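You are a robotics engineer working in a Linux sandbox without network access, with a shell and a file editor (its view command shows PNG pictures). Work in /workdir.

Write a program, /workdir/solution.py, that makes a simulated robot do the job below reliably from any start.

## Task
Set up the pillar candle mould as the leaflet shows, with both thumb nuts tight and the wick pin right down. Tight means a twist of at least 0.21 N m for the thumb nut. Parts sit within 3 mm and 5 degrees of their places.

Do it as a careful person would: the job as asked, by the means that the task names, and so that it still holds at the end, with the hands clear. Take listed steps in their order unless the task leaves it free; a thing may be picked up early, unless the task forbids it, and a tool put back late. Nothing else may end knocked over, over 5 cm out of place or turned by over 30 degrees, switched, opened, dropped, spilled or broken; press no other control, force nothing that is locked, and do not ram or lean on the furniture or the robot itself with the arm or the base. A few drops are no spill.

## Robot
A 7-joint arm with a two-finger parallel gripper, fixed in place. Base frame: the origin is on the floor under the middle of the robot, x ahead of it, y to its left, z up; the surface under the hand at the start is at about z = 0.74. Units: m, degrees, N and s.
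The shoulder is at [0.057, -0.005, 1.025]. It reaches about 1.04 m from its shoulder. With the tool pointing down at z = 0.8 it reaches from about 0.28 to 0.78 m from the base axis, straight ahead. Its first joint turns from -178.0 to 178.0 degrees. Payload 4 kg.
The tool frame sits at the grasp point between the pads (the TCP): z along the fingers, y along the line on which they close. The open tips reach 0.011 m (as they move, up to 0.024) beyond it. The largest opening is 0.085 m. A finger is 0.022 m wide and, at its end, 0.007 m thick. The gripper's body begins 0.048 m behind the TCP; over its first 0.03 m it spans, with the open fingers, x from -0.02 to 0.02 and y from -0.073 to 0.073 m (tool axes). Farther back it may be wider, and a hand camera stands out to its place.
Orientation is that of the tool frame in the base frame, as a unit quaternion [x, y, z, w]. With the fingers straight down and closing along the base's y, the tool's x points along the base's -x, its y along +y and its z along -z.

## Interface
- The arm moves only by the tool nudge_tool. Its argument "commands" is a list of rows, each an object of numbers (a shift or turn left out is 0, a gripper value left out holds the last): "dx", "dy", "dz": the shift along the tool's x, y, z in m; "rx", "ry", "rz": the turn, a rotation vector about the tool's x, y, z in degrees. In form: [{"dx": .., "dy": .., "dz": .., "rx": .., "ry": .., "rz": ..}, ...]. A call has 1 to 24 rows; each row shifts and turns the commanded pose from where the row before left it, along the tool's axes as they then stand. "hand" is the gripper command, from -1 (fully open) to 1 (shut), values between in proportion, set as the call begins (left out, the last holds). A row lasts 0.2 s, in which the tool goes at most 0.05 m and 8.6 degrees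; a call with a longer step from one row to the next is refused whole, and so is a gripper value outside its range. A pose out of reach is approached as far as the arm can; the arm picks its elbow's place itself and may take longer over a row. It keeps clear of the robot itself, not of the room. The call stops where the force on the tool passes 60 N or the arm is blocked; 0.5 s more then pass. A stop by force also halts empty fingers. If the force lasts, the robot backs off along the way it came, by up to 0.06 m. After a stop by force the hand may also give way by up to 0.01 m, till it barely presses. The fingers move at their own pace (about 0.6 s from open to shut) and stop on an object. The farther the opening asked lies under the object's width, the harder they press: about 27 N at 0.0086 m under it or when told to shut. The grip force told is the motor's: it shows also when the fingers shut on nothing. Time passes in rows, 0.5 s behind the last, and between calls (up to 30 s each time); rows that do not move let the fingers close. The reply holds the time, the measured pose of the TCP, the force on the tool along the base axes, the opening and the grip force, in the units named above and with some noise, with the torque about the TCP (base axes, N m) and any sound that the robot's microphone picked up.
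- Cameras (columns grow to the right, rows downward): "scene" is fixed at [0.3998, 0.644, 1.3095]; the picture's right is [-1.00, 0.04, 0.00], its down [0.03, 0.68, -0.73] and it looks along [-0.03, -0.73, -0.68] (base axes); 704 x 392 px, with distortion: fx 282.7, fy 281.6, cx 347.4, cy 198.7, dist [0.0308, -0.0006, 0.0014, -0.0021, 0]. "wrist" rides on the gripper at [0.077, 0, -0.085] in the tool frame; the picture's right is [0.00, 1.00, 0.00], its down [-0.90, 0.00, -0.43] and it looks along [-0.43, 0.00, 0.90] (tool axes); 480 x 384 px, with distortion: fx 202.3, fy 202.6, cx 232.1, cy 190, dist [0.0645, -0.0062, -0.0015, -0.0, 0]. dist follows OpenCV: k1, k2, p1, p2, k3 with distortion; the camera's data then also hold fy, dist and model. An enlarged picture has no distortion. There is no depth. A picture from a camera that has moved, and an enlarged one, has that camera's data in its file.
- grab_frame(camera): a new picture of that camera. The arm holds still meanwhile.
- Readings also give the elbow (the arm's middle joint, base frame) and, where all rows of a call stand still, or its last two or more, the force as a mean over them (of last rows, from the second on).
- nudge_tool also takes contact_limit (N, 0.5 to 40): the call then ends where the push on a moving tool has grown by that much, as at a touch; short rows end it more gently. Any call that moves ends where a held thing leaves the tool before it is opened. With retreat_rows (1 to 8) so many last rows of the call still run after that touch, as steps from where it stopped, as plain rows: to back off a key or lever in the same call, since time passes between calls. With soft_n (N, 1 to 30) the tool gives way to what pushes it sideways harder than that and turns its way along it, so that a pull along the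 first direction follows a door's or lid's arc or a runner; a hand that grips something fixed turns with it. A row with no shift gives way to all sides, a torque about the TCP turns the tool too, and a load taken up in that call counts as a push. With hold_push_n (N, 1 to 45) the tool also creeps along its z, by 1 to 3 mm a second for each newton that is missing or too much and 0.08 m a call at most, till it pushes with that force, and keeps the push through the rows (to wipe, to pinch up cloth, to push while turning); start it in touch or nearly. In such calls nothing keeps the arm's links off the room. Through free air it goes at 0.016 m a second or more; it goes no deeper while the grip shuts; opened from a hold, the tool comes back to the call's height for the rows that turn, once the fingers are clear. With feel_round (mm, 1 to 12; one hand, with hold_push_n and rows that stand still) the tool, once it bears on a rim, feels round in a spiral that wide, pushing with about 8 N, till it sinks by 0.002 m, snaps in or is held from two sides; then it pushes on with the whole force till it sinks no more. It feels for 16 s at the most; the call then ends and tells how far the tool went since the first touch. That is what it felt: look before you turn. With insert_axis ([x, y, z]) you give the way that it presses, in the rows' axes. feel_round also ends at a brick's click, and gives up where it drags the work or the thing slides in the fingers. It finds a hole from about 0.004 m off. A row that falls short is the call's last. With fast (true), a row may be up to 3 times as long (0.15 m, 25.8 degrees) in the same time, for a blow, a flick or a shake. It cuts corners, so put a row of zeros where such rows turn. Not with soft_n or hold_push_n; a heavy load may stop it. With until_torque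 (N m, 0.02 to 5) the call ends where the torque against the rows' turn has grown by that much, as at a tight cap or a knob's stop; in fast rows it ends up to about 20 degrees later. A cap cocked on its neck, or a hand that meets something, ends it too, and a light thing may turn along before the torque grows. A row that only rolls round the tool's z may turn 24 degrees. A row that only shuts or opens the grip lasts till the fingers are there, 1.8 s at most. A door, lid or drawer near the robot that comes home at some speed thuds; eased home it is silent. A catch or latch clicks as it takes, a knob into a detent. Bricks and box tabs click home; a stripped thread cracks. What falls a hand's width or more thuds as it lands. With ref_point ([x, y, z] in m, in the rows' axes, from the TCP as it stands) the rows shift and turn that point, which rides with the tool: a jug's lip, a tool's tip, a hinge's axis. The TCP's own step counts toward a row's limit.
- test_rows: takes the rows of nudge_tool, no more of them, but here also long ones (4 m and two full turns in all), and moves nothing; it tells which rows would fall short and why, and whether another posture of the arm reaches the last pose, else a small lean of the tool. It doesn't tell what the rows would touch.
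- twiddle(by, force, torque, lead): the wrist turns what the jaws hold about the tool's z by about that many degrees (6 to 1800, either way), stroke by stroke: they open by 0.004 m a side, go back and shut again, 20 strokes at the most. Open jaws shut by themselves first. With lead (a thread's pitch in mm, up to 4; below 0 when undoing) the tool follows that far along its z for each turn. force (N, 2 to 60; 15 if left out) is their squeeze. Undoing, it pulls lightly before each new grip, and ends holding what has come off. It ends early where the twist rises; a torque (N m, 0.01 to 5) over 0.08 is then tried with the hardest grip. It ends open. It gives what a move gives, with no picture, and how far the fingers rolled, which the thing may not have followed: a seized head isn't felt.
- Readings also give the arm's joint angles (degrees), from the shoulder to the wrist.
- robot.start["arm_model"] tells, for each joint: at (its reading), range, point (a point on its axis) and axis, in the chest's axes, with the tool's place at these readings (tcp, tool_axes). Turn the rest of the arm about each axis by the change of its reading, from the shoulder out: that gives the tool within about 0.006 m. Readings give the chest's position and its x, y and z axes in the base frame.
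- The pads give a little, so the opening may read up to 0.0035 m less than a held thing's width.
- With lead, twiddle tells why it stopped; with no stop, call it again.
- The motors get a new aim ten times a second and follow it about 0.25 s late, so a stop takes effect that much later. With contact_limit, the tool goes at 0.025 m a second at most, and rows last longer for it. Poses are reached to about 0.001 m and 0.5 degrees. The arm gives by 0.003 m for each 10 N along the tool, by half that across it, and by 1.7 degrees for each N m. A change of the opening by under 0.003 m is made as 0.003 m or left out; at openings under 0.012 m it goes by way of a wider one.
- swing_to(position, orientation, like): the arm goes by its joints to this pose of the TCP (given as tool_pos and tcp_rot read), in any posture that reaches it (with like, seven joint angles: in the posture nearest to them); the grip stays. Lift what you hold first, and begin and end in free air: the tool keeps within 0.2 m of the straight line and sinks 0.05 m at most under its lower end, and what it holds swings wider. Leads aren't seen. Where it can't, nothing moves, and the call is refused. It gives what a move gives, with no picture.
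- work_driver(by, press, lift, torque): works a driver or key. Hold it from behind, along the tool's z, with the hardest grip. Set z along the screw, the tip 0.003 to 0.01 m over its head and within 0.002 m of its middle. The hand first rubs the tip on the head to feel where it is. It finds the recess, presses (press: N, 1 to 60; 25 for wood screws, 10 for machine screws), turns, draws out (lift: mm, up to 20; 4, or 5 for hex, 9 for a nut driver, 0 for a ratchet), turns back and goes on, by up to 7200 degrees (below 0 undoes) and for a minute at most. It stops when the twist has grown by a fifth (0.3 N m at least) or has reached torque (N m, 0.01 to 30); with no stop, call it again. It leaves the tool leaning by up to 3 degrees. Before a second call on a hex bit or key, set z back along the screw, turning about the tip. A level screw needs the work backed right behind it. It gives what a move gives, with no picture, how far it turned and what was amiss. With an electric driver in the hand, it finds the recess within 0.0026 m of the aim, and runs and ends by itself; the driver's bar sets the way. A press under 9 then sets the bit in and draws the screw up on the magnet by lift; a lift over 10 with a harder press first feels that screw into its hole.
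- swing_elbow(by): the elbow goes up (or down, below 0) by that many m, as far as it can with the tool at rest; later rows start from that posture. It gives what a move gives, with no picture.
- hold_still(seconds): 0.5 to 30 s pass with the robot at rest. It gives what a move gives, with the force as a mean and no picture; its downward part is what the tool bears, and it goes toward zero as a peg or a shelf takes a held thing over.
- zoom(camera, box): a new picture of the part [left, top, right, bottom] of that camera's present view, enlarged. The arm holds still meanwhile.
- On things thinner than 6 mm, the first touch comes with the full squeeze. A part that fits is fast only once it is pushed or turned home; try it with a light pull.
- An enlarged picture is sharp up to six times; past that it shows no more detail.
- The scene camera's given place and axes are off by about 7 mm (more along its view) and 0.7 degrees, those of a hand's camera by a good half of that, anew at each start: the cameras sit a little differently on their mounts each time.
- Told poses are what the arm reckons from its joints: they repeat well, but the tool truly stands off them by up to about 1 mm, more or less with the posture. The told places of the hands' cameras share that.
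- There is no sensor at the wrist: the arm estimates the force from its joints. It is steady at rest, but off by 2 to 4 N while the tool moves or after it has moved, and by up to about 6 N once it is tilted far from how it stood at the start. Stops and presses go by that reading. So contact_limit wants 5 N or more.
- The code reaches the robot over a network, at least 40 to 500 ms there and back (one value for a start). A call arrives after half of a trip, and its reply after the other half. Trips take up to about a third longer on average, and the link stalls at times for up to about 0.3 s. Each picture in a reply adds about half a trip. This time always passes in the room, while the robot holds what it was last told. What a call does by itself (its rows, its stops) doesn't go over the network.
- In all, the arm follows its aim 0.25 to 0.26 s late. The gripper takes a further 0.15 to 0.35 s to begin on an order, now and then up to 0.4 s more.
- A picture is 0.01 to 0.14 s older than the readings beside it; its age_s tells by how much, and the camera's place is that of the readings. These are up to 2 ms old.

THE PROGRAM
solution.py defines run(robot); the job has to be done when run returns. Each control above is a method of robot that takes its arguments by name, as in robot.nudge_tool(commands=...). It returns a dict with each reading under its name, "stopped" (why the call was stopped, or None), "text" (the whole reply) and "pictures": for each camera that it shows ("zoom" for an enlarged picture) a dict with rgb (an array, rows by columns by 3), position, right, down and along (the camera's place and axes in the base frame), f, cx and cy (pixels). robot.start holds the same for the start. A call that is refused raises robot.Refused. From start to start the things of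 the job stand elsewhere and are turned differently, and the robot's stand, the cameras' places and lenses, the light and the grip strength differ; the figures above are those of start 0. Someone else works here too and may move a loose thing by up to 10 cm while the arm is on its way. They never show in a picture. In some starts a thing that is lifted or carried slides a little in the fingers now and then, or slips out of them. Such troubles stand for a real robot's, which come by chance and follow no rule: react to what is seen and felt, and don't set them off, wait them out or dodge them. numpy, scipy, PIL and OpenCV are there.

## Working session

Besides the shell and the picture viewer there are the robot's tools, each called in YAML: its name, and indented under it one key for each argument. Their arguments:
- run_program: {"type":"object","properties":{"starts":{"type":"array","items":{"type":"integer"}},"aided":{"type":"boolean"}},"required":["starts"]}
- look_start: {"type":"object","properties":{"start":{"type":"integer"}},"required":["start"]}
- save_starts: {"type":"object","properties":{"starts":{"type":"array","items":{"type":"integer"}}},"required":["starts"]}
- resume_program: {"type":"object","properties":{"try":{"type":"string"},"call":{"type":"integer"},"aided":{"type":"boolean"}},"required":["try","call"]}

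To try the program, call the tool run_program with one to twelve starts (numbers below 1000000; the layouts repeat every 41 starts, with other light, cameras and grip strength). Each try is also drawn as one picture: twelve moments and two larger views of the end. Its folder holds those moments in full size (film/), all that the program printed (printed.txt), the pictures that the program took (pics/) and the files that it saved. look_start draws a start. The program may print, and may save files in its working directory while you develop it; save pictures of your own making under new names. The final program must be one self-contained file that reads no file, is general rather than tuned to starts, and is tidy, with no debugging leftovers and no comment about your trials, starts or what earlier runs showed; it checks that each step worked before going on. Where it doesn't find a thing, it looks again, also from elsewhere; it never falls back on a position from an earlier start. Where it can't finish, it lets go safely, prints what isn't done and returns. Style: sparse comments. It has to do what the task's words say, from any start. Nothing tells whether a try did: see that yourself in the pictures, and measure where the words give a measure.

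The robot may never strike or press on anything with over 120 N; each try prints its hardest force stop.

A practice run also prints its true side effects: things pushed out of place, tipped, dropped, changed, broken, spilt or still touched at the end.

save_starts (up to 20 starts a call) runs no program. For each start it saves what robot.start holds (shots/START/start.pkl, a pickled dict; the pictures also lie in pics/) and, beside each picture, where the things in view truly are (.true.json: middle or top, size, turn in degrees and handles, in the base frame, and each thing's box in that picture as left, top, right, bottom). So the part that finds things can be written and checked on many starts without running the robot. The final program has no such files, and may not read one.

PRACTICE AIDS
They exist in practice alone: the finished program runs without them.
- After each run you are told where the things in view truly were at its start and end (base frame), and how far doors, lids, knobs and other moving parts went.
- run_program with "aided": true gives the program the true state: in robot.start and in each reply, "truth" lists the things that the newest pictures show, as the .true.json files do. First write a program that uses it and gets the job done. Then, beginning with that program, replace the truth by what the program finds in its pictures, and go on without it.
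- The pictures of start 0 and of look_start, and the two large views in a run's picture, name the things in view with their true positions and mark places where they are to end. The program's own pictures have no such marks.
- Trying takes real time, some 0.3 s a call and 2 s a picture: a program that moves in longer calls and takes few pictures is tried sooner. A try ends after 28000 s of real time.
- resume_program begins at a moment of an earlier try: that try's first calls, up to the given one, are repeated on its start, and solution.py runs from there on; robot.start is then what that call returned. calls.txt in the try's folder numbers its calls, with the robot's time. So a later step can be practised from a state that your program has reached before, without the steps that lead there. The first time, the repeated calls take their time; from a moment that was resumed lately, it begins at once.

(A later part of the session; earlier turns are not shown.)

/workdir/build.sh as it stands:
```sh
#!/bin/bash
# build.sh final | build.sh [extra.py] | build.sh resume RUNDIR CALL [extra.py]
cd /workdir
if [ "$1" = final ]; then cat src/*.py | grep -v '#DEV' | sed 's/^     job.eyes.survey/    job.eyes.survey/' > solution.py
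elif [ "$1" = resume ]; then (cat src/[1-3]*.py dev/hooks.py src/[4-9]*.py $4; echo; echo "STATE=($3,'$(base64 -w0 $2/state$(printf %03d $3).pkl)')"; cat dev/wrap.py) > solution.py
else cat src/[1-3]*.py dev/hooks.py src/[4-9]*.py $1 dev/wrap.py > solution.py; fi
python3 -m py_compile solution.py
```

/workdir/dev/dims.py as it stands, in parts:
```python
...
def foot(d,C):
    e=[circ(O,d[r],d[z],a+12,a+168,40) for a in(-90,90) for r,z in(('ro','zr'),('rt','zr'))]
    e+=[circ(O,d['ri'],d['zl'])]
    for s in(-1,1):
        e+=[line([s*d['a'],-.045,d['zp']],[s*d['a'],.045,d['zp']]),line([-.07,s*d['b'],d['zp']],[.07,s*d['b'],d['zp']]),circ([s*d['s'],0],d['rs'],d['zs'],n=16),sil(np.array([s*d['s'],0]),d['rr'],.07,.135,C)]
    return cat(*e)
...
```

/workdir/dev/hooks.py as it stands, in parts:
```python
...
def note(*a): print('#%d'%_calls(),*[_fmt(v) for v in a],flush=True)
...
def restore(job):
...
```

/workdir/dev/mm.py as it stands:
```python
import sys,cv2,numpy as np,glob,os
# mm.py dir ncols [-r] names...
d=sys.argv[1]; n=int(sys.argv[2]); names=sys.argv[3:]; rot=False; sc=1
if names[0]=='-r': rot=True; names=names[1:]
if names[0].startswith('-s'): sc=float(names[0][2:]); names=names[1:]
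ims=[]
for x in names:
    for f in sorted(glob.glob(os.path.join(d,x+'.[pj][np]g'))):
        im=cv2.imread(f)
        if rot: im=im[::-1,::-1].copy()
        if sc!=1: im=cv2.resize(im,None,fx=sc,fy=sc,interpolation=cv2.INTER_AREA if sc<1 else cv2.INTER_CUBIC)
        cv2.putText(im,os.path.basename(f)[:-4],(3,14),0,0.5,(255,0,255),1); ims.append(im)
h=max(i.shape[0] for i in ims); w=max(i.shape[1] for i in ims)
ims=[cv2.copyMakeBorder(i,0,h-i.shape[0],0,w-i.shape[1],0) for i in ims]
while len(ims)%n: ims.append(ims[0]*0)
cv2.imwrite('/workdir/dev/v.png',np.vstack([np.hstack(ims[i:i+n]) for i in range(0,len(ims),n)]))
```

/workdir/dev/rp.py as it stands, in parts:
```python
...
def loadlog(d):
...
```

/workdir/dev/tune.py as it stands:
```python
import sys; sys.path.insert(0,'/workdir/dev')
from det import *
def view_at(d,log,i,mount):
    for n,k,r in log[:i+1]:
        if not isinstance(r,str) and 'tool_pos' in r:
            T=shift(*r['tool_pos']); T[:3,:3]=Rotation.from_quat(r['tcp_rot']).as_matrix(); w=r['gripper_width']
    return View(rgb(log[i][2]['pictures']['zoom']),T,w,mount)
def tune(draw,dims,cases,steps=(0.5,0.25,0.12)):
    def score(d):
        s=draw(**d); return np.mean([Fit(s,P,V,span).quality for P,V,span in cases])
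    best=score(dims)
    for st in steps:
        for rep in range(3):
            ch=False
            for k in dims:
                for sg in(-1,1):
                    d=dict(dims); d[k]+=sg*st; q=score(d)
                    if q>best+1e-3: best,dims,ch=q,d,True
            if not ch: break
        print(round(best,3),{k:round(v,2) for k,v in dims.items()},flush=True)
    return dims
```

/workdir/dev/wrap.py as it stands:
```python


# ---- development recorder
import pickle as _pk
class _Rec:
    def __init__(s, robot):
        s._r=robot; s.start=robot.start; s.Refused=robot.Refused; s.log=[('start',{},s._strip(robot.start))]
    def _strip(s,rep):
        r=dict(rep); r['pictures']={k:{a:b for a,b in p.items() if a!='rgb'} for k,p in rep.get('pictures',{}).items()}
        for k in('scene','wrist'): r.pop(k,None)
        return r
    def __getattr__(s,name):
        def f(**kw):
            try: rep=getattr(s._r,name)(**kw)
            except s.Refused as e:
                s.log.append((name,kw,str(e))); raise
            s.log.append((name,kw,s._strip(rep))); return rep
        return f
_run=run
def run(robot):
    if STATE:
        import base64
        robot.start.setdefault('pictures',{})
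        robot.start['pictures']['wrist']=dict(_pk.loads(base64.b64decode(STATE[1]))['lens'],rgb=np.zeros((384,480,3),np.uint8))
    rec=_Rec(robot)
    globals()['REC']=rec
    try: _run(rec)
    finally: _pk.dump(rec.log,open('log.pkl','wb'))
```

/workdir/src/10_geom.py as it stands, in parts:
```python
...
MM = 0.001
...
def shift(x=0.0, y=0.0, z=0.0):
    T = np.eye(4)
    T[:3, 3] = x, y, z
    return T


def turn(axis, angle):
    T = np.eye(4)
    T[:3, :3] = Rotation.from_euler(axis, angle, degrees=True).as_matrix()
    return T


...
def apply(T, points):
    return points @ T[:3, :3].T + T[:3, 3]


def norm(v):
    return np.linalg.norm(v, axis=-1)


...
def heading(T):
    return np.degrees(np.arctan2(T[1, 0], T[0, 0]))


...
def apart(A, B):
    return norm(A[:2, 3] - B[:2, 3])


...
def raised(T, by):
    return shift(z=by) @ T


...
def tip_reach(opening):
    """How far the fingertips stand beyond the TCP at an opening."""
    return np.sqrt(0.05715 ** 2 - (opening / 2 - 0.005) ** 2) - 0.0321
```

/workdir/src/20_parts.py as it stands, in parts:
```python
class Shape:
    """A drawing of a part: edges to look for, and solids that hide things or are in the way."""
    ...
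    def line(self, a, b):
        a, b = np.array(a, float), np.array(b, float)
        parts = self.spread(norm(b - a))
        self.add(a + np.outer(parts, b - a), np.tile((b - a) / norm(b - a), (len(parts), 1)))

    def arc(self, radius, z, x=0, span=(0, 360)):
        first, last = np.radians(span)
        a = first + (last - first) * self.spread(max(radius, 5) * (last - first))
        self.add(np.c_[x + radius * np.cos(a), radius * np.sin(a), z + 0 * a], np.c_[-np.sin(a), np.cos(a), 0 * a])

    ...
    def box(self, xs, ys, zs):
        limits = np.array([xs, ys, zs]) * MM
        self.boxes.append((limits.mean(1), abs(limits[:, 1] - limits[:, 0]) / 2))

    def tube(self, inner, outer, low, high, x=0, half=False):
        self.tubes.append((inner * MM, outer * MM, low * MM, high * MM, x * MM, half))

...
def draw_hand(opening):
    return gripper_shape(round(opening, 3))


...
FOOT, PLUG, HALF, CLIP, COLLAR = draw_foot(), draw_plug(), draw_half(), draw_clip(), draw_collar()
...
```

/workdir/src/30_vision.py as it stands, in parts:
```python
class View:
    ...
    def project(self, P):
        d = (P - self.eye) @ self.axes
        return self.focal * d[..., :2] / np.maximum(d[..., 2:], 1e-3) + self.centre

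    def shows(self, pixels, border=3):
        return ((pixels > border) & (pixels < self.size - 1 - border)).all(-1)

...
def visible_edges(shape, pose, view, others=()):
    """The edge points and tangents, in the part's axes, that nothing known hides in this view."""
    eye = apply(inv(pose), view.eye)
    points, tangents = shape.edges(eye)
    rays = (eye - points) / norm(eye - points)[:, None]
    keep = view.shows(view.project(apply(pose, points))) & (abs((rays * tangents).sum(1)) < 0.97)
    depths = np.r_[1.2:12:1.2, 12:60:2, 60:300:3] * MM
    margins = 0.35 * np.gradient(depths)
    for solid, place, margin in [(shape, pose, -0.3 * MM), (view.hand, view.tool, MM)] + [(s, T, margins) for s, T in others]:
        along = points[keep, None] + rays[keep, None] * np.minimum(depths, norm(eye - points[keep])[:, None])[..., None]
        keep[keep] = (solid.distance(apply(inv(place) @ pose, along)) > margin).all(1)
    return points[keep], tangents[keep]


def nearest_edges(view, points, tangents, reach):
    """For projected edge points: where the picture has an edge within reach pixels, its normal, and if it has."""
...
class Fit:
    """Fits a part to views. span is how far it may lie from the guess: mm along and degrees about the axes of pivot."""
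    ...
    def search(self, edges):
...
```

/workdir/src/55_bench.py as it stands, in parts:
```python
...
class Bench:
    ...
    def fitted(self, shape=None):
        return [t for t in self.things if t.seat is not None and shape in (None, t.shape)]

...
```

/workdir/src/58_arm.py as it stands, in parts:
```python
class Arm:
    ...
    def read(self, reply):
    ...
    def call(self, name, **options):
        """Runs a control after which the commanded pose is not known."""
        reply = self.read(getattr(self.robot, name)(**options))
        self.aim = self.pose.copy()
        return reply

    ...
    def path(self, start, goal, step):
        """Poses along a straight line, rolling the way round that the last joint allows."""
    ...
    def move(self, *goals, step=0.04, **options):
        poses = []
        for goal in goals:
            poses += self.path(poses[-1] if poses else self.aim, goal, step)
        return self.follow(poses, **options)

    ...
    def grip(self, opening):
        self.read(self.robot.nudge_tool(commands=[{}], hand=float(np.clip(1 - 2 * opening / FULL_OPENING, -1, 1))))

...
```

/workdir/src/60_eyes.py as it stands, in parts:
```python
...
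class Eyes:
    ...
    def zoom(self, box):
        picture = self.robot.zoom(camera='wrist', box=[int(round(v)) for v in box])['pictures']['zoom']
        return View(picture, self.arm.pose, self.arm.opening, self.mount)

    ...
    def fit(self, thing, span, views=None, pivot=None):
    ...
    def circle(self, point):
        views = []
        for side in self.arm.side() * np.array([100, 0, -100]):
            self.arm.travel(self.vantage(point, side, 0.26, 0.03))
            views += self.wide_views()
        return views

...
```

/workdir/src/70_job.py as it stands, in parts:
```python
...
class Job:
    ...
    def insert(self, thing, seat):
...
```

View /workdir/runs/010_start0/film.png

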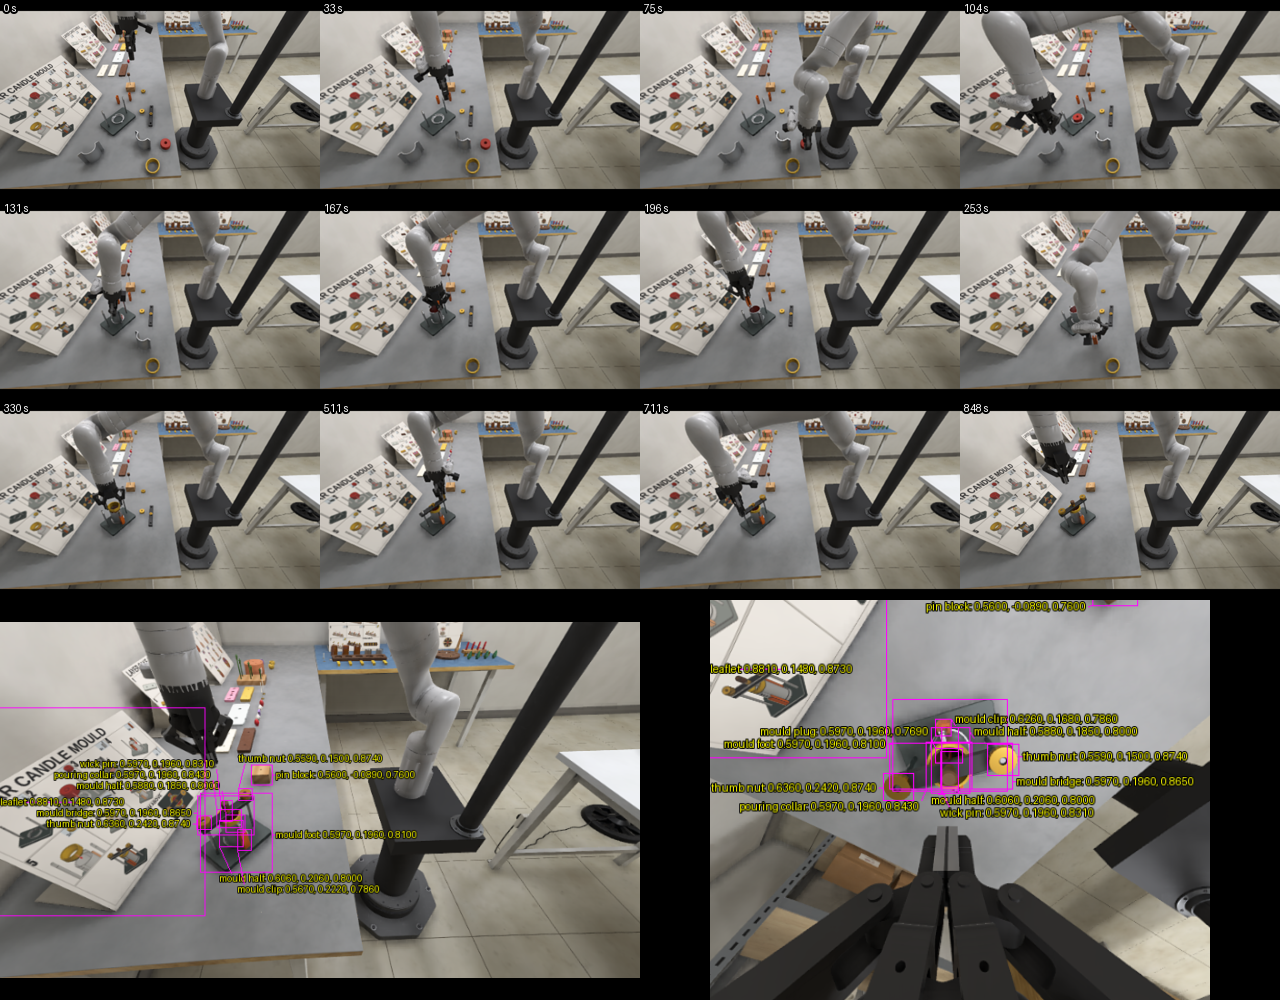

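```bash
cd /workdir && grep -v "match\|settle\| see " runs/010_start0/printed.txt | cut -c1-150 | head -75; ls runs/010_start0/state*
```

```text
#32 calibration [2.5 -2.1 3.0 -3.3 1.0 4.0] 0.877 <596.5 196.1 740.0|0.0 0.0 49.4>
#32 == checkpoint
#32 plan plug 3.48
#39 down [0.5 0.6 0.1]mm [0.0 0.9 2.4]
#40 grip 0.0448 [-0.7 0.5 2.0]
#53 in 8 [0.2 0.8 0.4]mm [-2.4 1.5 6.9]
#56 seated plug <1.3 0.1 1.9|0.4 -0.7 -0.0>
#56 == checkpoint
#56 plan half 2.08
#64 down [-0.3 0.2 0.4]mm [-1.6 0.4 2.4]
#65 grip 0.0064 [-1.5 0.4 2.7]
#85 in 8 [0.5 0.1 -0.2]mm [-0.1 -0.4 3.4]
#88 seated half <0.7 0.5 -1.1|0.3 -0.2 3.5>
#88 == checkpoint
#88 plan half 1
#95 down [-0.2 -0.2 0.4]mm [-1.1 0.6 1.9]
#96 grip 0.0056 [-1.3 0.6 2.1]
#116 in 8 [0.3 0.7 -0.5]mm [-0.4 1.1 4.6]
#119 seated half <0.4 0.1 -2.0|0.0 -0.1 -0.1>
#119 == checkpoint
#119 plan clip 3.3
#126 down [-0.6 0.0 0.5]mm [-0.7 1.3 3.0]
#127 grip 0.018 [-0.4 1.5 2.0]
#141 stopped stopped in row 5: the force on the tool changed by as much as was asked; the commanded pos
#141 in 8 [0.5 -0.1 85.5]mm [-0.7 0.5 -0.6]
#142 felt [-1.8 -1.6 5.5]mm [-0.4 0.1 1.3] None
#143 stopped stopped in row 5: the force on the tool changed by as much as was asked; the commanded pos
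#143 in 8 [0.4 -0.2 1.5]mm [-0.5 1.0 1.0]
#146 seated clip <2.5 0.5 1.5|-0.1 -0.0 -0.3>
#146 == checkpoint
#146 plan clip 3.77
#153 down [-0.5 0.0 1.1]mm [-1.6 -0.7 1.9]
#154 grip 0.018 [-1.8 -0.6 1.9]
Trying again: the clip cannot be fitted as it is held.
#160 SETBACK the clip cannot be fitted as it is held
#160 == checkpoint
#164 stopped stopped in row 7: the force on the tool changed by as much as was asked; the commanded pos
#166 == checkpoint
#166 plan clip 3.8
#173 down [0.1 -0.4 0.1]mm [-0.1 0.2 0.8]
#174 grip 0.018 [-0.1 0.3 0.9]
#185 stopped stopped in row 5: the force on the tool changed by as much as was asked; the commanded pos
#185 in 8 [-0.0 0.8 84.2]mm [-0.1 0.6 0.2]
#186 felt [1.0 3.0 83.9]mm [-0.3 -1.5 9.4] None
#201 stopped stopped in row 21: the force on the tool changed by as much as was asked; the commanded po
#201 in 8 [-0.4 -0.4 1.4]mm [-0.8 -0.5 2.1]
#204 seated clip <0.2 0.7 2.2|0.3 -0.0 -0.2>
#204 == checkpoint
#204 plan collar 3.77
#211 down [0.1 0.2 0.3]mm [-0.8 0.3 2.9]
#212 grip 0.0568 [-0.2 0.7 1.5]
#224 in 8 [0.4 0.2 -0.4]mm [-0.9 0.0 6.5]
#227 seated collar <-0.2 -0.6 -0.3|-0.0 0.1 -0.0>
#227 == checkpoint
#227 plan bridge 2.79
#234 down [-0.1 -0.5 0.2]mm [-1.2 0.7 1.6]
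#235 grip 0.022 [-0.8 1.1 2.0]
#246 in 8 [-0.0 0.5 -0.4]mm [-0.2 0.7 4.6]
#249 seated bridge <0.5 0.2 -0.1|-0.1 -0.1 0.0>
#249 == checkpoint
#249 plan nut 0
#256 down [-0.1 -0.3 0.7]mm [-0.5 0.0 1.8]
#257 grip 0.03 [-0.6 0.0 1.9]
#267 stopped stopped in row 6: the force on the tool changed by as much as was asked; the commanded pos
#267 in 8 [0.0 -0.0 0.5]mm [-1.6 -1.2 2.5]
#268 twiddle None 950 6 [0.3 -0.5 26.7]mm
#269 slack <-60.1 -0.6 129.3|0.0 -0.4 0.1>
#270 twiddle None 720 5 [-0.3 0.1 28.3]mm
#271 slack <-60.1 -0.5 126.9|0.0 -0.4 0.1>
#272 twiddle None 432 4 [-0.0 -0.0 29.0]mm
#273 slack <-60.2 -0.3 125.2|0.0 -0.4 0.1>
#273 == checkpoint
#273 plan nut 0
#280 down [-0.1 -0.7 1.3]mm [-0.1 -0.1 0.5]
#281 grip 0.0296 [0.0 -0.1 0.2]
runs/010_start0/state032.pkl
runs/010_start0/state056.pkl
runs/010_start0/state088.pkl
runs/010_start0/state119.pkl
runs/010_start0/state146.pkl
runs/010_start0/state160.pkl
runs/010_start0/state166.pkl
runs/010_start0/state204.pkl
runs/010_start0/state227.pkl
runs/010_start0/state249.pkl
runs/010_start0/state273.pkl
runs/010_start0/state297.pkl
runs/010_start0/state308.pkl
runs/010_start0/state334.pkl
runs/010_start0/state339.pkl
```

```bash
cd /workdir && awk '/#56 == /,/#204 ==/' runs/010_start0/printed.txt | grep " see " | cut -c1-100 | grep -v foot; python3 dev/mm.py runs/010_start0 4 o008 o013 o014 o021 o026 o029 o033 o044
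```

```text
#60 o9 see half q0.66 n297 d <0.8 0.0 0.0|0.0 0.0 -0.3>
#62 o10 see half q0.63 n320 d <0.4 -0.2 0.0|0.0 0.0 0.1>
#68 o11 see half q0.92 n198 d <-0.5 -1.0 0.3|-1.0 0.1 -0.5>
#71 o13 see half q0.90 n198 d <-0.4 -0.0 0.4|-0.1 -0.2 0.0>
#88 o14 see half q0.73 n293 d <0.7 0.5 -1.1|0.3 -0.2 3.5>
#91 o15 see half q0.73 n358 d <0.3 -0.4 0.0|0.0 0.0 1.0>
#93 o16 see half q0.70 n332 d <0.4 -0.2 0.0|0.0 0.0 -1.4>
#100 o17 see half q0.81 n229 d <0.6 1.4 1.2|-0.1 0.2 0.2>
#102 o19 see half q0.60 n111 d <-1.7 0.2 0.0|0.0 0.0 -1.0>
#104 o20 see half q0.81 n229 d <-0.1 -0.2 -0.0|0.0 -0.1 -0.0>
#119 o21 see half q0.68 n301 d <0.4 0.1 -2.0|0.0 -0.1 -0.1>
#122 o22 see clip q0.85 n162 d <0.5 0.3 0.0|0.0 0.0 0.2>
#124 o23 see clip q0.75 n153 d <-0.1 0.1 0.0|0.0 0.0 -0.2>
#130 o24 see clip q0.72 n109 d <0.4 0.1 0.2|0.1 -0.5 -0.2>
#132 o26 see half q0.86 n121 d <0.4 -0.4 -0.0|0.0 0.0 -0.1>
#132 o27 see half q0.81 n122 d <0.6 0.0 -0.0|0.0 0.0 -0.4>
#134 o28 see clip q0.74 n107 d <-0.1 0.2 -0.0|0.0 0.2 -0.0>
#146 o29 see clip q0.76 n137 d <2.5 0.5 1.5|-0.1 -0.0 -0.3>
#149 o30 see clip q0.84 n164 d <1.7 0.3 0.0|0.0 0.0 0.7>
#151 o31 see clip q0.72 n152 d <-0.9 -0.1 0.0|0.0 0.0 0.0>
#158 o32 see clip q0.79 n108 d <1.8 -0.5 0.8|0.0 0.1 0.2>
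#160 o34 see half q0.84 n115 d <0.4 -0.3 -0.0|0.0 0.0 -1.4>
#160 o35 see half q0.74 n117 d <-0.6 0.4 -0.0|0.0 0.0 -1.9>
#162 o36 see clip q0.72 n109 d <-0.8 -0.1 -0.3|0.1 0.0 -0.0>
#169 o37 see clip q0.85 n161 d <0.1 -0.3 0.0|0.0 0.0 -0.3>
#171 o38 see clip q0.71 n153 d <-0.2 0.3 0.0|0.0 0.0 -0.3>
#177 o39 see clip q0.69 n113 d <0.9 -0.6 -0.4|-0.8 -0.2 0.2>
#179 o41 see half q0.83 n108 d <0.4 -0.2 0.0|0.0 0.0 -1.3>
#179 o42 see half q0.70 n109 d <-0.5 0.4 -0.0|0.0 0.0 -1.8>
#181 o43 see clip q0.75 n127 d <0.6 -0.5 0.2|0.1 0.2 -0.1>
#191 o44 see clip q0.74 n106 d <0.2 0.5 -0.5|0.2 -0.1 -0.1>
#193 o46 see half q0.83 n115 d <0.1 -0.1 -0.0|0.0 0.0 -1.8>
#193 o47 see half q0.65 n114 d <-0.2 0.4 0.0|0.0 0.0 -1.3>
#195 o48 see clip q0.72 n105 d <0.1 0.1 -0.4|-0.0 -0.1 0.0>
#204 o49 see clip q0.80 n133 d <0.2 0.7 2.2|0.3 -0.0 -0.2>
```

View /workdir/dev/v.png

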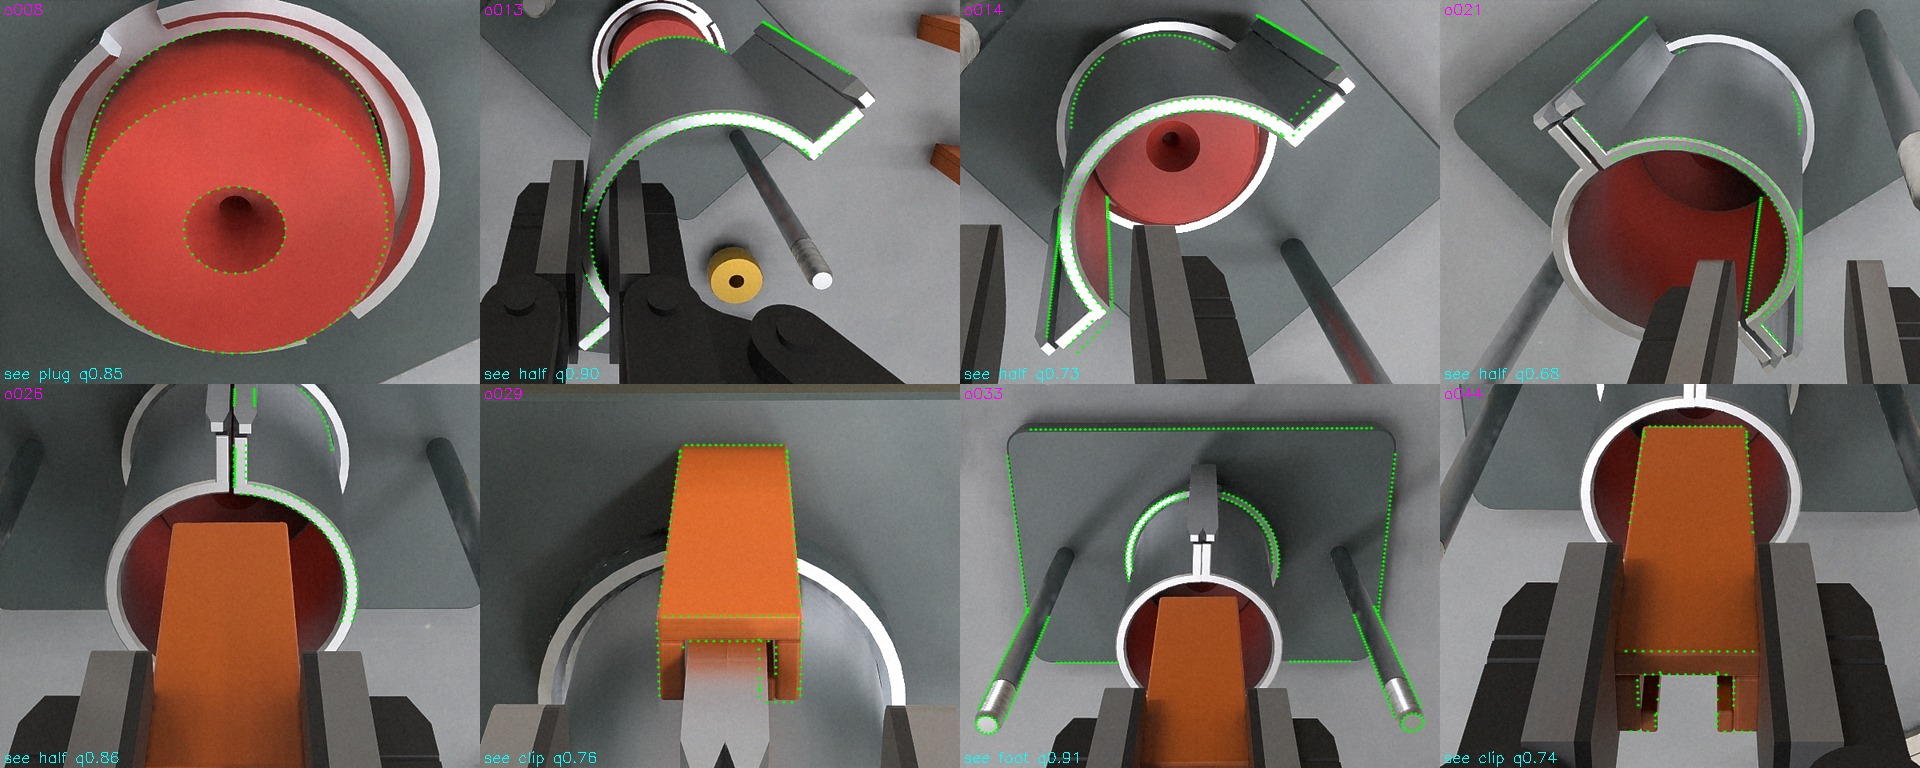

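```bash
cd /workdir && cat > /tmp/exB.py <<'E'


def run(robot):
    job = Job(robot); restore(job); arm = job.arm
    top = job.foot.pose @ shift(z=0.038)
    arm.grip(0.02)
    tool = arm.pose.copy(); tool[:3, 3] = top[:3, 3] + [0, 0, tip_reach(0.02)]
    arm.move(raised(tool, 0.006))
    for k in range(16):
        arm.move(raised(arm.aim, -0.0012), step=0.001, contact_limit=40)
        note('z', (arm.pose[2, 3] - tool[2, 3]) * 1000, arm.force, arm.opening, [l for l in arm.reply['text'].split('\n') if 'ound' in l or 'heard' in l])
        if arm.force[2] > 42: break
    arm.move(raised(tool, 0.02))
    arm.grip(0.06)
    job.eyes.fit(job.bench.fitted(PLUG)[0], (3, 3, 4, 2, 2, 0))
E
./build.sh resume runs/010_start0 56 /tmp/exB.py
```

```text
(no output)
```

resume_program:
  try: "runs/010_start0"
  call: 56

```text
start 0: the program ran to its end; ended at 117 s after 21 calls; force stops 0; side effects: none; picture: runs/011_start0/film.png
truly, at the start (base frame, m): mould foot middle [0.597, 0.196, 0.81], turned -130.0 degrees; mould plug middle [0.354, 0.349, 0.751], turned -43.0 degrees; mould half middle [0.659, 0.393, 0.78], turned 132.0 degrees; mould clip middle [0.622, 0.051, 0.77], turned -87.0 degrees; mould half middle [0.462, 0.35, 0.78], turned 52.0 degrees; mould clip middle [0.551, 0.027, 0.77], turned -93.0 degrees; pouring collar middle [0.415, 0.443, 0.75], turned -93.0 degrees; mould bridge middle [0.42, 0.166, 0.751], turned -93.0 degrees; wick pin middle [0.559, -0.088, 0.81], turned -90.0 degrees; thumb nut middle [0.472, 0.138, 0.748], turned 96.0 degrees; thumb nut middle [0.472, -0.049, 0.748], turned -117.0 degrees; pin block middle [0.56, -0.089, 0.76], turned -90.0 degrees
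truly, at the end (base frame, m): mould foot middle [0.597, 0.196, 0.81], turned -130.0 degrees; mould plug middle [0.598, 0.195, 0.767], turned -114.0 degrees; mould half middle [0.659, 0.393, 0.78], turned 132.0 degrees; mould half middle [0.462, 0.35, 0.78], turned 52.0 degrees; mould clip middle [0.551, 0.027, 0.77], turned -93.0 degrees; pouring collar middle [0.415, 0.443, 0.75], turned -93.0 degrees; mould bridge middle [0.42, 0.166, 0.751], turned -93.0 degrees; wick pin middle [0.559, -0.088, 0.81], turned -90.0 degrees; thumb nut middle [0.472, 0.138, 0.748], turned 96.0 degrees; thumb nut middle [0.472, -0.049, 0.748], turned -117.0 degrees; leaflet middle [0.881, 0.148, 0.873], turned -101.0 degrees; pin block middle [0.56, -0.089, 0.76], turned -90.0 degrees
#59 z 4.49 [0.0 1.2 1.9] 0.0196 []
#60 z 3.49 [-0.2 1.0 1.5] 0.0196 []
#61 z 2.49 [-0.6 0.7 1.2] 0.0196 []
#62 z 1.59 [-0.9 0.3 1.5] 0.0196 []
#63 z 1.39 [-0.6 0.2 3.1] 0.0196 []
#64 z 1.09 [-1.4 0.1 5.2] 0.0196 []
#65 z 0.889 [-2.1 0.1 6.7] 0.0196 []
#66 z 0.689 [-2.6 0.1 8.4] 0.02 []
#67 z 0.389 [-3.1 1.0 10.2] 0.02 []
#68 z 0.0889 [-3.4 1.3 11.5] 0.0204 []
#69 z -0.111 [-4.4 0.6 13.4] 0.0208 []
#70 z -0.311 [-3.9 0.4 14.9] 0.0208 []
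#71 z -1.41 [-2.3 0.8 14.2] 0.02 []
#72 z -1.51 [-2.2 0.8 15.8] 0.02 []
#73 z -1.61 [-2.9 0.6 18.8] 0.0204 []
#74 z -1.71 [-3.4 0.4 20.4] 0.0204 []
#77 o1 see plug q0.80 n192 d <-0.9 -0.1 -2.2|-0.5 0.6 -0.0>
```

```bash
cd /workdir && cat > /tmp/exB.py <<'E'


def run(robot):
    job = Job(robot); restore(job); arm = job.arm
    arm.grip(0)
    def rd(tag):
        r = arm.read(robot.hold_still(seconds=0.6))
        note(tag, 'yaw %.1f' % heading(arm.pose), 'Tz', r['torque'][2], 'grip', r['finger_force'], arm.opening, [l for l in r['text'].split('\n') if 'ound' in l or 'heard' in l])
    rd('start')
    for k in range(14):
        robot.nudge_tool(commands=[{'rz': -1.5}]); rd('undo')
    for k in range(10):
        robot.nudge_tool(commands=[{'rz': 3}]); rd('do')
    for k in range(14):
        r = robot.nudge_tool(commands=[{'rz': 3}] * 2); print([l for l in r['text'].split('\n') if 'ound' in l or 'heard' in l]); rd('more')
    arm.grip(0.045)
E
./build.sh resume runs/010_start0 308 /tmp/exB.py
```

```text
(no output)
```

resume_program:
  try: "runs/010_start0"
  call: 308

```text
start 0: the program ran to its end; ended at 878 s after 79 calls; force stops 0; side effects: none; picture: runs/012_start0/film.png
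truly, at the start (base frame, m): mould foot middle [0.597, 0.196, 0.81], turned -130.0 degrees; mould plug middle [0.354, 0.349, 0.751], turned -43.0 degrees; mould half middle [0.659, 0.393, 0.78], turned 132.0 degrees; mould clip middle [0.622, 0.051, 0.77], turned -87.0 degrees; mould half middle [0.462, 0.35, 0.78], turned 52.0 degrees; mould clip middle [0.551, 0.027, 0.77], turned -93.0 degrees; pouring collar middle [0.415, 0.443, 0.75], turned -93.0 degrees; mould bridge middle [0.42, 0.166, 0.751], turned -93.0 degrees; wick pin middle [0.559, -0.088, 0.81], turned -90.0 degrees; thumb nut middle [0.472, 0.138, 0.748], turned 96.0 degrees; thumb nut middle [0.472, -0.049, 0.748], turned -117.0 degrees; pin block middle [0.56, -0.089, 0.76], turned -90.0 degrees
truly, at the end (base frame, m): mould foot middle [0.597, 0.196, 0.81], turned -130.0 degrees; mould half middle [0.606, 0.206, 0.8], turned 48.0 degrees; mould clip middle [0.626, 0.168, 0.786], turned -138.0 degrees; mould half middle [0.588, 0.185, 0.8], turned -132.0 degrees; mould clip middle [0.567, 0.222, 0.786], turned 49.0 degrees; pouring collar middle [0.597, 0.196, 0.843], turned 46.0 degrees; mould bridge middle [0.597, 0.196, 0.865], turned -130.0 degrees; wick pin middle [0.559, -0.088, 0.81], turned -90.0 degrees; thumb nut middle [0.559, 0.15, 0.874], turned 96.0 degrees; thumb nut middle [0.636, 0.241, 0.874], turned 134.0 degrees; pin block middle [0.56, -0.089, 0.76], turned -90.0 degrees; leaflet middle [0.881, 0.148, 0.873], turned -101.0 degrees
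#310 start yaw 39.2 Tz -0.19 grip 27 0.0284 []
#312 undo yaw 40.4 Tz 0.08 grip 27 0.0284 []
#314 undo yaw 41.9 Tz -0.01 grip 27.2 0.0284 []
#316 undo yaw 43.3 Tz 0.04 grip 27.4 0.0284 []
#318 undo yaw 44.7 Tz -0.08 grip 26.7 0.0284 []
#320 undo yaw 46.3 Tz 0.02 grip 27.1 0.0288 []
#322 undo yaw 47.8 Tz -0.02 grip 27.1 0.0288 []
#324 undo yaw 49.3 Tz -0.09 grip 26.5 0.0288 []
#326 undo yaw 50.8 Tz -0.03 grip 27.2 0.0288 []
#328 undo yaw 52.3 Tz -0.11 grip 27.1 0.0288 []
#330 undo yaw 53.7 Tz -0.02 grip 27.2 0.0288 []
#332 undo yaw 55.2 Tz 0.02 grip 26.6 0.0288 []
#334 undo yaw 57.1 Tz 0.07 grip 27 0.0288 []
#336 undo yaw 58.6 Tz 0.06 grip 27 0.0288 []
#338 undo yaw 60.0 Tz 0.04 grip 26.8 0.0288 []
#340 do yaw 57.3 Tz 0.18 grip 26.8 0.0284 []
#342 do yaw 54.4 Tz 0.07 grip 26.7 0.0284 []
#344 do yaw 51.4 Tz 0.03 grip 27.1 0.0284 []
#346 do yaw 48.3 Tz 0.08 grip 26.8 0.0284 []
#348 do yaw 45.5 Tz 0.04 grip 26.8 0.0284 []
#350 do yaw 42.6 Tz 0.2 grip 27.3 0.0288 []
#352 do yaw 39.5 Tz 0.01 grip 26.7 0.0288 []
#354 do yaw 36.5 Tz -0.12 grip 26.9 0.0288 []
#356 do yaw 33.5 Tz -0.05 grip 26.9 0.0288 []
#358 do yaw 30.6 Tz -0.18 grip 26.8 0.0288 []
[]
#360 more yaw 24.6 Tz 0.07 grip 26.4 0.0288 []
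[]
#362 more yaw 18.6 Tz 0.07 grip 26.6 0.0291 []
[]
#364 more yaw 12.4 Tz -0.04 grip 26.6 0.0296 []
[]
#366 more yaw 6.2 Tz -0.11 grip 26.5 0.03 []
[]
#368 more yaw -0.1 Tz -0.19 grip 27.1 0.0296 []
[]
#370 more yaw -6.1 Tz -0.3 grip 26.4 0.0291 []
[]
#372 more yaw -11.5 Tz 0.09 grip 26.6 0.0284 []
[]
#374 more yaw -17.6 Tz 0.1 grip 26.5 0.0291 []
[]
#376 more yaw -23.8 Tz 0.13 grip 27 0.0296 []
[]
#378 more yaw -29.7 Tz 0.03 grip 26.7 0.03 []
[]
#380 more yaw -35.9 Tz -0.16 grip 27.4 0.0296 []
[]
#382 more yaw -42.2 Tz -0.12 grip 27 0.0291 []
[]
#384 more yaw -47.8 Tz 0.04 grip 27 0.0284 []
[]
#386 more yaw -53.7 Tz 0.14 grip 26.7 0.0291 []
```

```bash
cd /workdir && cat > /tmp/exB.py <<'E'


def run(robot):
    job = Job(robot); restore(job); arm = job.arm
    def tr():
        r = robot.zoom(camera='wrist', box=[0, 0, 480, 384])
        t = r['truth']; t = t['things'] if isinstance(t, dict) else t
        return [{k: v for k, v in x.items() if k not in ('box', 'name', 'size', 'foot_top_z')} for x in t if 'nut' in x['name']]
    print(tr())
    for t in (0.05, 0.1, 0.15, 0.21, 0.26, 0.32, 0.4, 0.5, 0.7, 1.0):
        r = arm.call('twiddle', by=240, lead=1.25, torque=t)
        print(t, r['stopped'], r['fingers rolled'], r['strokes'], [k for k in r if 'sound' in k or 'hear' in k], [(x['centre'][2], x['yaw']) for x in tr()], flush=True)
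E
./build.sh resume runs/010_start0 297 /tmp/exB.py
```

```text
(no output)
```

resume_program:
  try: "runs/010_start0"
  call: 297
  aided: true

```text
start 0: the program ran to its end; ended at 973 s after 21 calls; force stops 0; side effects: none; picture: runs/013_start0/film.png
truly, at the start (base frame, m): mould foot middle [0.597, 0.196, 0.81], turned -130.0 degrees; mould plug middle [0.354, 0.349, 0.751], turned -43.0 degrees; mould half middle [0.659, 0.393, 0.78], turned 132.0 degrees; mould clip middle [0.622, 0.051, 0.77], turned -87.0 degrees; mould half middle [0.462, 0.35, 0.78], turned 52.0 degrees; mould clip middle [0.551, 0.027, 0.77], turned -93.0 degrees; pouring collar middle [0.415, 0.443, 0.75], turned -93.0 degrees; mould bridge middle [0.42, 0.166, 0.751], turned -93.0 degrees; wick pin middle [0.559, -0.088, 0.81], turned -90.0 degrees; thumb nut middle [0.472, 0.138, 0.748], turned 96.0 degrees; thumb nut middle [0.472, -0.049, 0.748], turned -117.0 degrees; pin block middle [0.56, -0.089, 0.76], turned -90.0 degrees
truly, at the end (base frame, m): mould foot middle [0.598, 0.196, 0.81], turned -130.0 degrees; mould half middle [0.606, 0.206, 0.8], turned 48.0 degrees; mould clip middle [0.626, 0.168, 0.786], turned -138.0 degrees; mould half middle [0.588, 0.185, 0.8], turned -132.0 degrees; mould clip middle [0.567, 0.222, 0.786], turned 49.0 degrees; pouring collar middle [0.597, 0.196, 0.843], turned 46.0 degrees; mould bridge middle [0.597, 0.196, 0.865], turned -130.0 degrees; wick pin middle [0.559, -0.088, 0.81], turned -90.0 degrees; thumb nut middle [0.559, 0.15, 0.875], turned 154.0 degrees; thumb nut middle [0.636, 0.241, 0.874], turned 125.0 degrees; leaflet middle [0.881, 0.148, 0.873], turned -101.0 degrees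; pin block middle [0.56, -0.089, 0.76], turned -90.0 degrees
[{'centre': [0.559, 0.15, 0.875], 'yaw': 153.0, 'tilt': 0}, {'centre': [0.636, 0.242, 0.875], 'yaw': -122.0, 'tilt': 0}]
0.05 the twist at the wrist rose to the torque asked for 67.0 3 [] [(0.875, 153.0), (0.874, 163.0)]
0.1 the twist at the wrist rose to the torque asked for 1.0 2 [] [(0.875, 153.0), (0.874, 156.0)]
0.15 the twist at the wrist rose to the torque asked for 2.0 2 [] [(0.875, 153.0), (0.874, 151.0)]
0.21 the twist at the wrist rose to the torque asked for 2.0 2 [] [(0.875, 153.0), (0.874, 145.0)]
0.26 the twist at the wrist rose to the torque asked for 1.0 2 [] [(0.875, 154.0), (0.874, 140.0)]
0.32 the twist at the wrist rose to the torque asked for 2.0 2 [] [(0.875, 154.0), (0.874, 133.0)]
0.4 None 240.0 6 [] [(0.875, 154.0), (0.874, 130.0)]
0.5 None 240.0 4 [] [(0.875, 154.0), (0.874, 127.0)]
0.7 None 240.0 2 [] [(0.875, 154.0), (0.874, 126.0)]
1.0 None 240.0 5 [] [(0.875, 154.0), (0.874, 125.0)]
```

```bash
cd /workdir && python3 - <<'E'
import sys; sys.path.insert(0,'/workdir/dev')
from tune import *
import re
d='/workdir/runs/010_start0'; log=loadlog(d)
m=np.array([2.5,-2.1,3.0,-3.3,1.0,4.0])/1000
ims=[]
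for i,P,k in ((62,shift(0.659,0.393,.74)@turn('z',132)@shift(-.0139),1),(93,shift(0.462,0.35,.74)@turn('z',52)@shift(-.0139),1)):
    v=view_at(d,log,i,m); f=Fit(HALF,P,[v],(4,4,0,0,0,4)); print(f.quality)
    for k in(-1,1):
        u=v.project(apply(f.pose,np.array([0.002,k*0.037,0.074])))
        M=np.array([[4,0,240-4*u[0]],[0,4,200-4*u[1]]]); im=cv2.warpAffine(v.image[:,:,::-1].astype(np.uint8),M,(480,400),flags=cv2.INTER_CUBIC)
        for p in [(x,k*y,80) for x in (0,2.5,5) for y in (30,37.5,40,42.5)]+[(x,k*42,z) for x in(0,4.5) for z in (75,70,65)]:
            q=v.project(apply(f.pose,np.array(p)*MM))*4+M[:,2]; cv2.circle(im,tuple(int(a) for a in q),2,(0,255,0) if p[2]==80 else (0,0,255),-1)
        ims.append(im)
cv2.imwrite('dev/v.png',np.hstack(ims))
E
```

```text
0.6323126052534221
0.7007220613160235
```

View /workdir/dev/v.png

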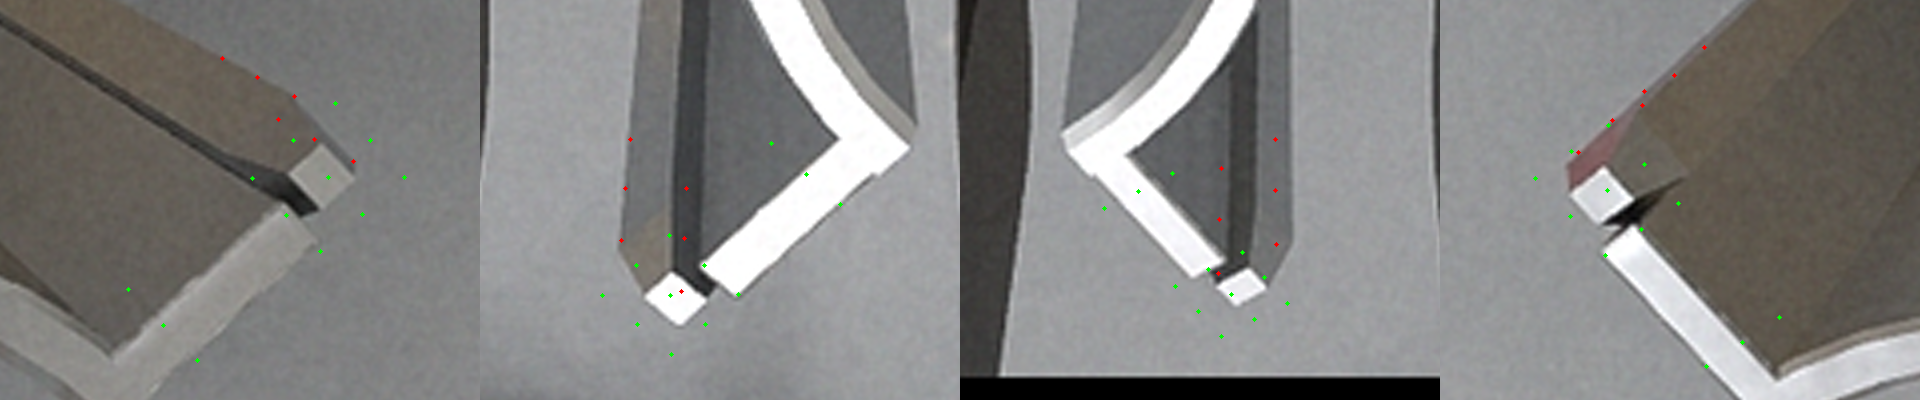

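```bash
cd /workdir && python3 - <<'E'
def sub(p,a,b):
    s=open(p).read(); assert s.count(a)==1,(p,a,s.count(a)); open(p,'w').write(s.replace(a,b))
sub('src/30_vision.py',"""    keep = view.shows(view.project(apply(pose, points))) & (abs((rays * tangents).sum(1)) < 0.97)
""","""    broadside = norm(np.cross(rays, tangents))
    keep = view.shows(view.project(apply(pose, points))) & (broadside > 0.2 + 0.65 * (np.arange(len(points)) * 0.618 % 1))
""")
sub('src/30_vision.py','''that nothing known hides in this view."""''','''that nothing known hides; foreshortened edges are thinned."""''')
E
cat > /tmp/t1.py <<'E'
import sys; sys.path.insert(0,'/workdir/dev')
from tune import *
import re
cases=[]
for run in ('007','009','010'):
    d=f'/workdir/runs/{run}_start0'; log=loadlog(d); txt=open(d+'/printed.txt').read()
    m=np.array([float(x) for x in re.search(r'calibration \[(.*?)\]',txt).group(1).split()])/1000
    for i in [int(x) for x in re.findall(r'#(\d+) o\d+ see half',txt)]:
        v=view_at(d,log,i,m)
        for P in (shift(0.659,0.393,.74)@turn('z',132)@shift(-.0139),shift(0.462,0.35,.74)@turn('z',52)@shift(-.0139)):
            if apart(v.tool,P)<0.05 and v.hand is draw_hand(0.022) or apart(v.tool,P)<0.05 and log[i-1][2].get('gripper_width',0)>0.015:
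                f=Fit(HALF,P,[v],(4,4,0,0,0,4)); print(run,i,round(f.quality,2)); cases.append((f.pose,[v],(0.6,0.6,0,0,0,0.6)))
def half(ro=27.3,ri=25.2,rb=27.5,rib=25.2,x0=0.1,x1=2.5,b1=4.8,y0=37.7,y1=42.2,s0=1.2,s1=3.6,t0=38.8,t1=41):
    s = Shape('half')
    s.arc(ro, 79.8, span=(-82, 82)); s.arc(ri, 79.8, span=(-88, 88)); s.arc(rb, 0, span=(-82, 82)); s.arc(rib, 0, span=(-88, 88))
    for k in (-1, 1):
        s.spacing=1
        s.line((x0, k * 26, 79.8), (x0, k * 37, 79.8)); s.line((x1, k * 28, 79.8), (x1, k * 37, 79.8))
        s.spacing=0.8
        for x in(s0,s1): s.line((x,k*(t0+.3),79.8),(x,k*(t1-.3),79.8))
        for y in(t0,t1): s.line((s0+.3,k*y,79.8),(s1-.3,k*y,79.8))
        s.spacing=2.5
        s.line((x0, k * 25.2, 3), (x0, k * 25.2, 77)); s.line((x0, k * y1, 3), (x0, k * y1, 72)); s.line((b1, k * y1, 3), (b1, k * y1, 72)); s.line((b1, k * y0, 3), (b1, k * y0, 72))
        s.spacing=1.5
        s.line((x0, k * 26, 0), (x0, k * 41, 0)); s.line((x1, k * 29, 0), (x1, k * 37, 0))
        s.box((x0, x1), (k * 26, k * y0), (0, 79.8)); s.box((x0, b1), (k * y0, k * y1), (0, 75))
    s.tube(25.2, 27.5, 0, 79.3, half=True)
    return s
import inspect
dims={k:p.default for k,p in inspect.signature(half).parameters.items()}
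dims=tune(half,dims,cases[::1],steps=(0.3,0.15))
s=half(**dims); ims=[]
for P,V,sp in cases[:8]:
    f=Fit(s,P,V,sp); v=V[0]; im=v.image[:,:,::-1].astype(np.uint8).copy(); p,t=visible_edges(s,f.pose,v)
    at,n,ok=nearest_edges(v,apply(f.pose,p),t@f.pose[:3,:3].T,2.5); u=v.project(apply(f.pose,p)); good=ok&(abs(((u-at)*n).sum(1))<1)
    for a,g in zip(u,good): cv2.circle(im,tuple(int(round(b*16)) for b in a),14,(0,255,0) if g else (0,0,255),-1,cv2.LINE_AA,4)
    cv2.putText(im,'%.2f'%f.quality,(3,378),0,0.5,(255,255,0),1); ims.append(im)
cv2.imwrite('/workdir/dev/v.png',np.vstack([np.hstack(ims[:4]),np.hstack(ims[4:8])]))
E
time python3 /tmp/t1.py
```

```text
007 56 0.72
007 59 0.67
007 76 0.69
007 79 0.7
009 59 0.77
009 61 0.72
009 81 0.79
009 83 0.76
010 60 0.75
010 62 0.66
010 91 0.76
010 93 0.71
0.809 {'ro': 27.3, 'ri': 25.2, 'rb': 27.8, 'rib': 24.9, 'x0': 0.1, 'x1': 2.8, 'b1': 5.1, 'y0': 38.0, 'y1': 41.9, 's0': 1.2, 's1': 3.6, 't0': 38.8, 't1': 41}
0.837 {'ro': 27.45, 'ri': 25.2, 'rb': 27.8, 'rib': 24.9, 'x0': 0.25, 'x1': 2.8, 'b1': 5.1, 'y0': 37.85, 'y1': 42.05, 's0': 1.2, 's1': 3.75, 't0': 38.95, 't1': 41}
real	1m53.374s
user	1m53.069s
sys	0m0.280s
```

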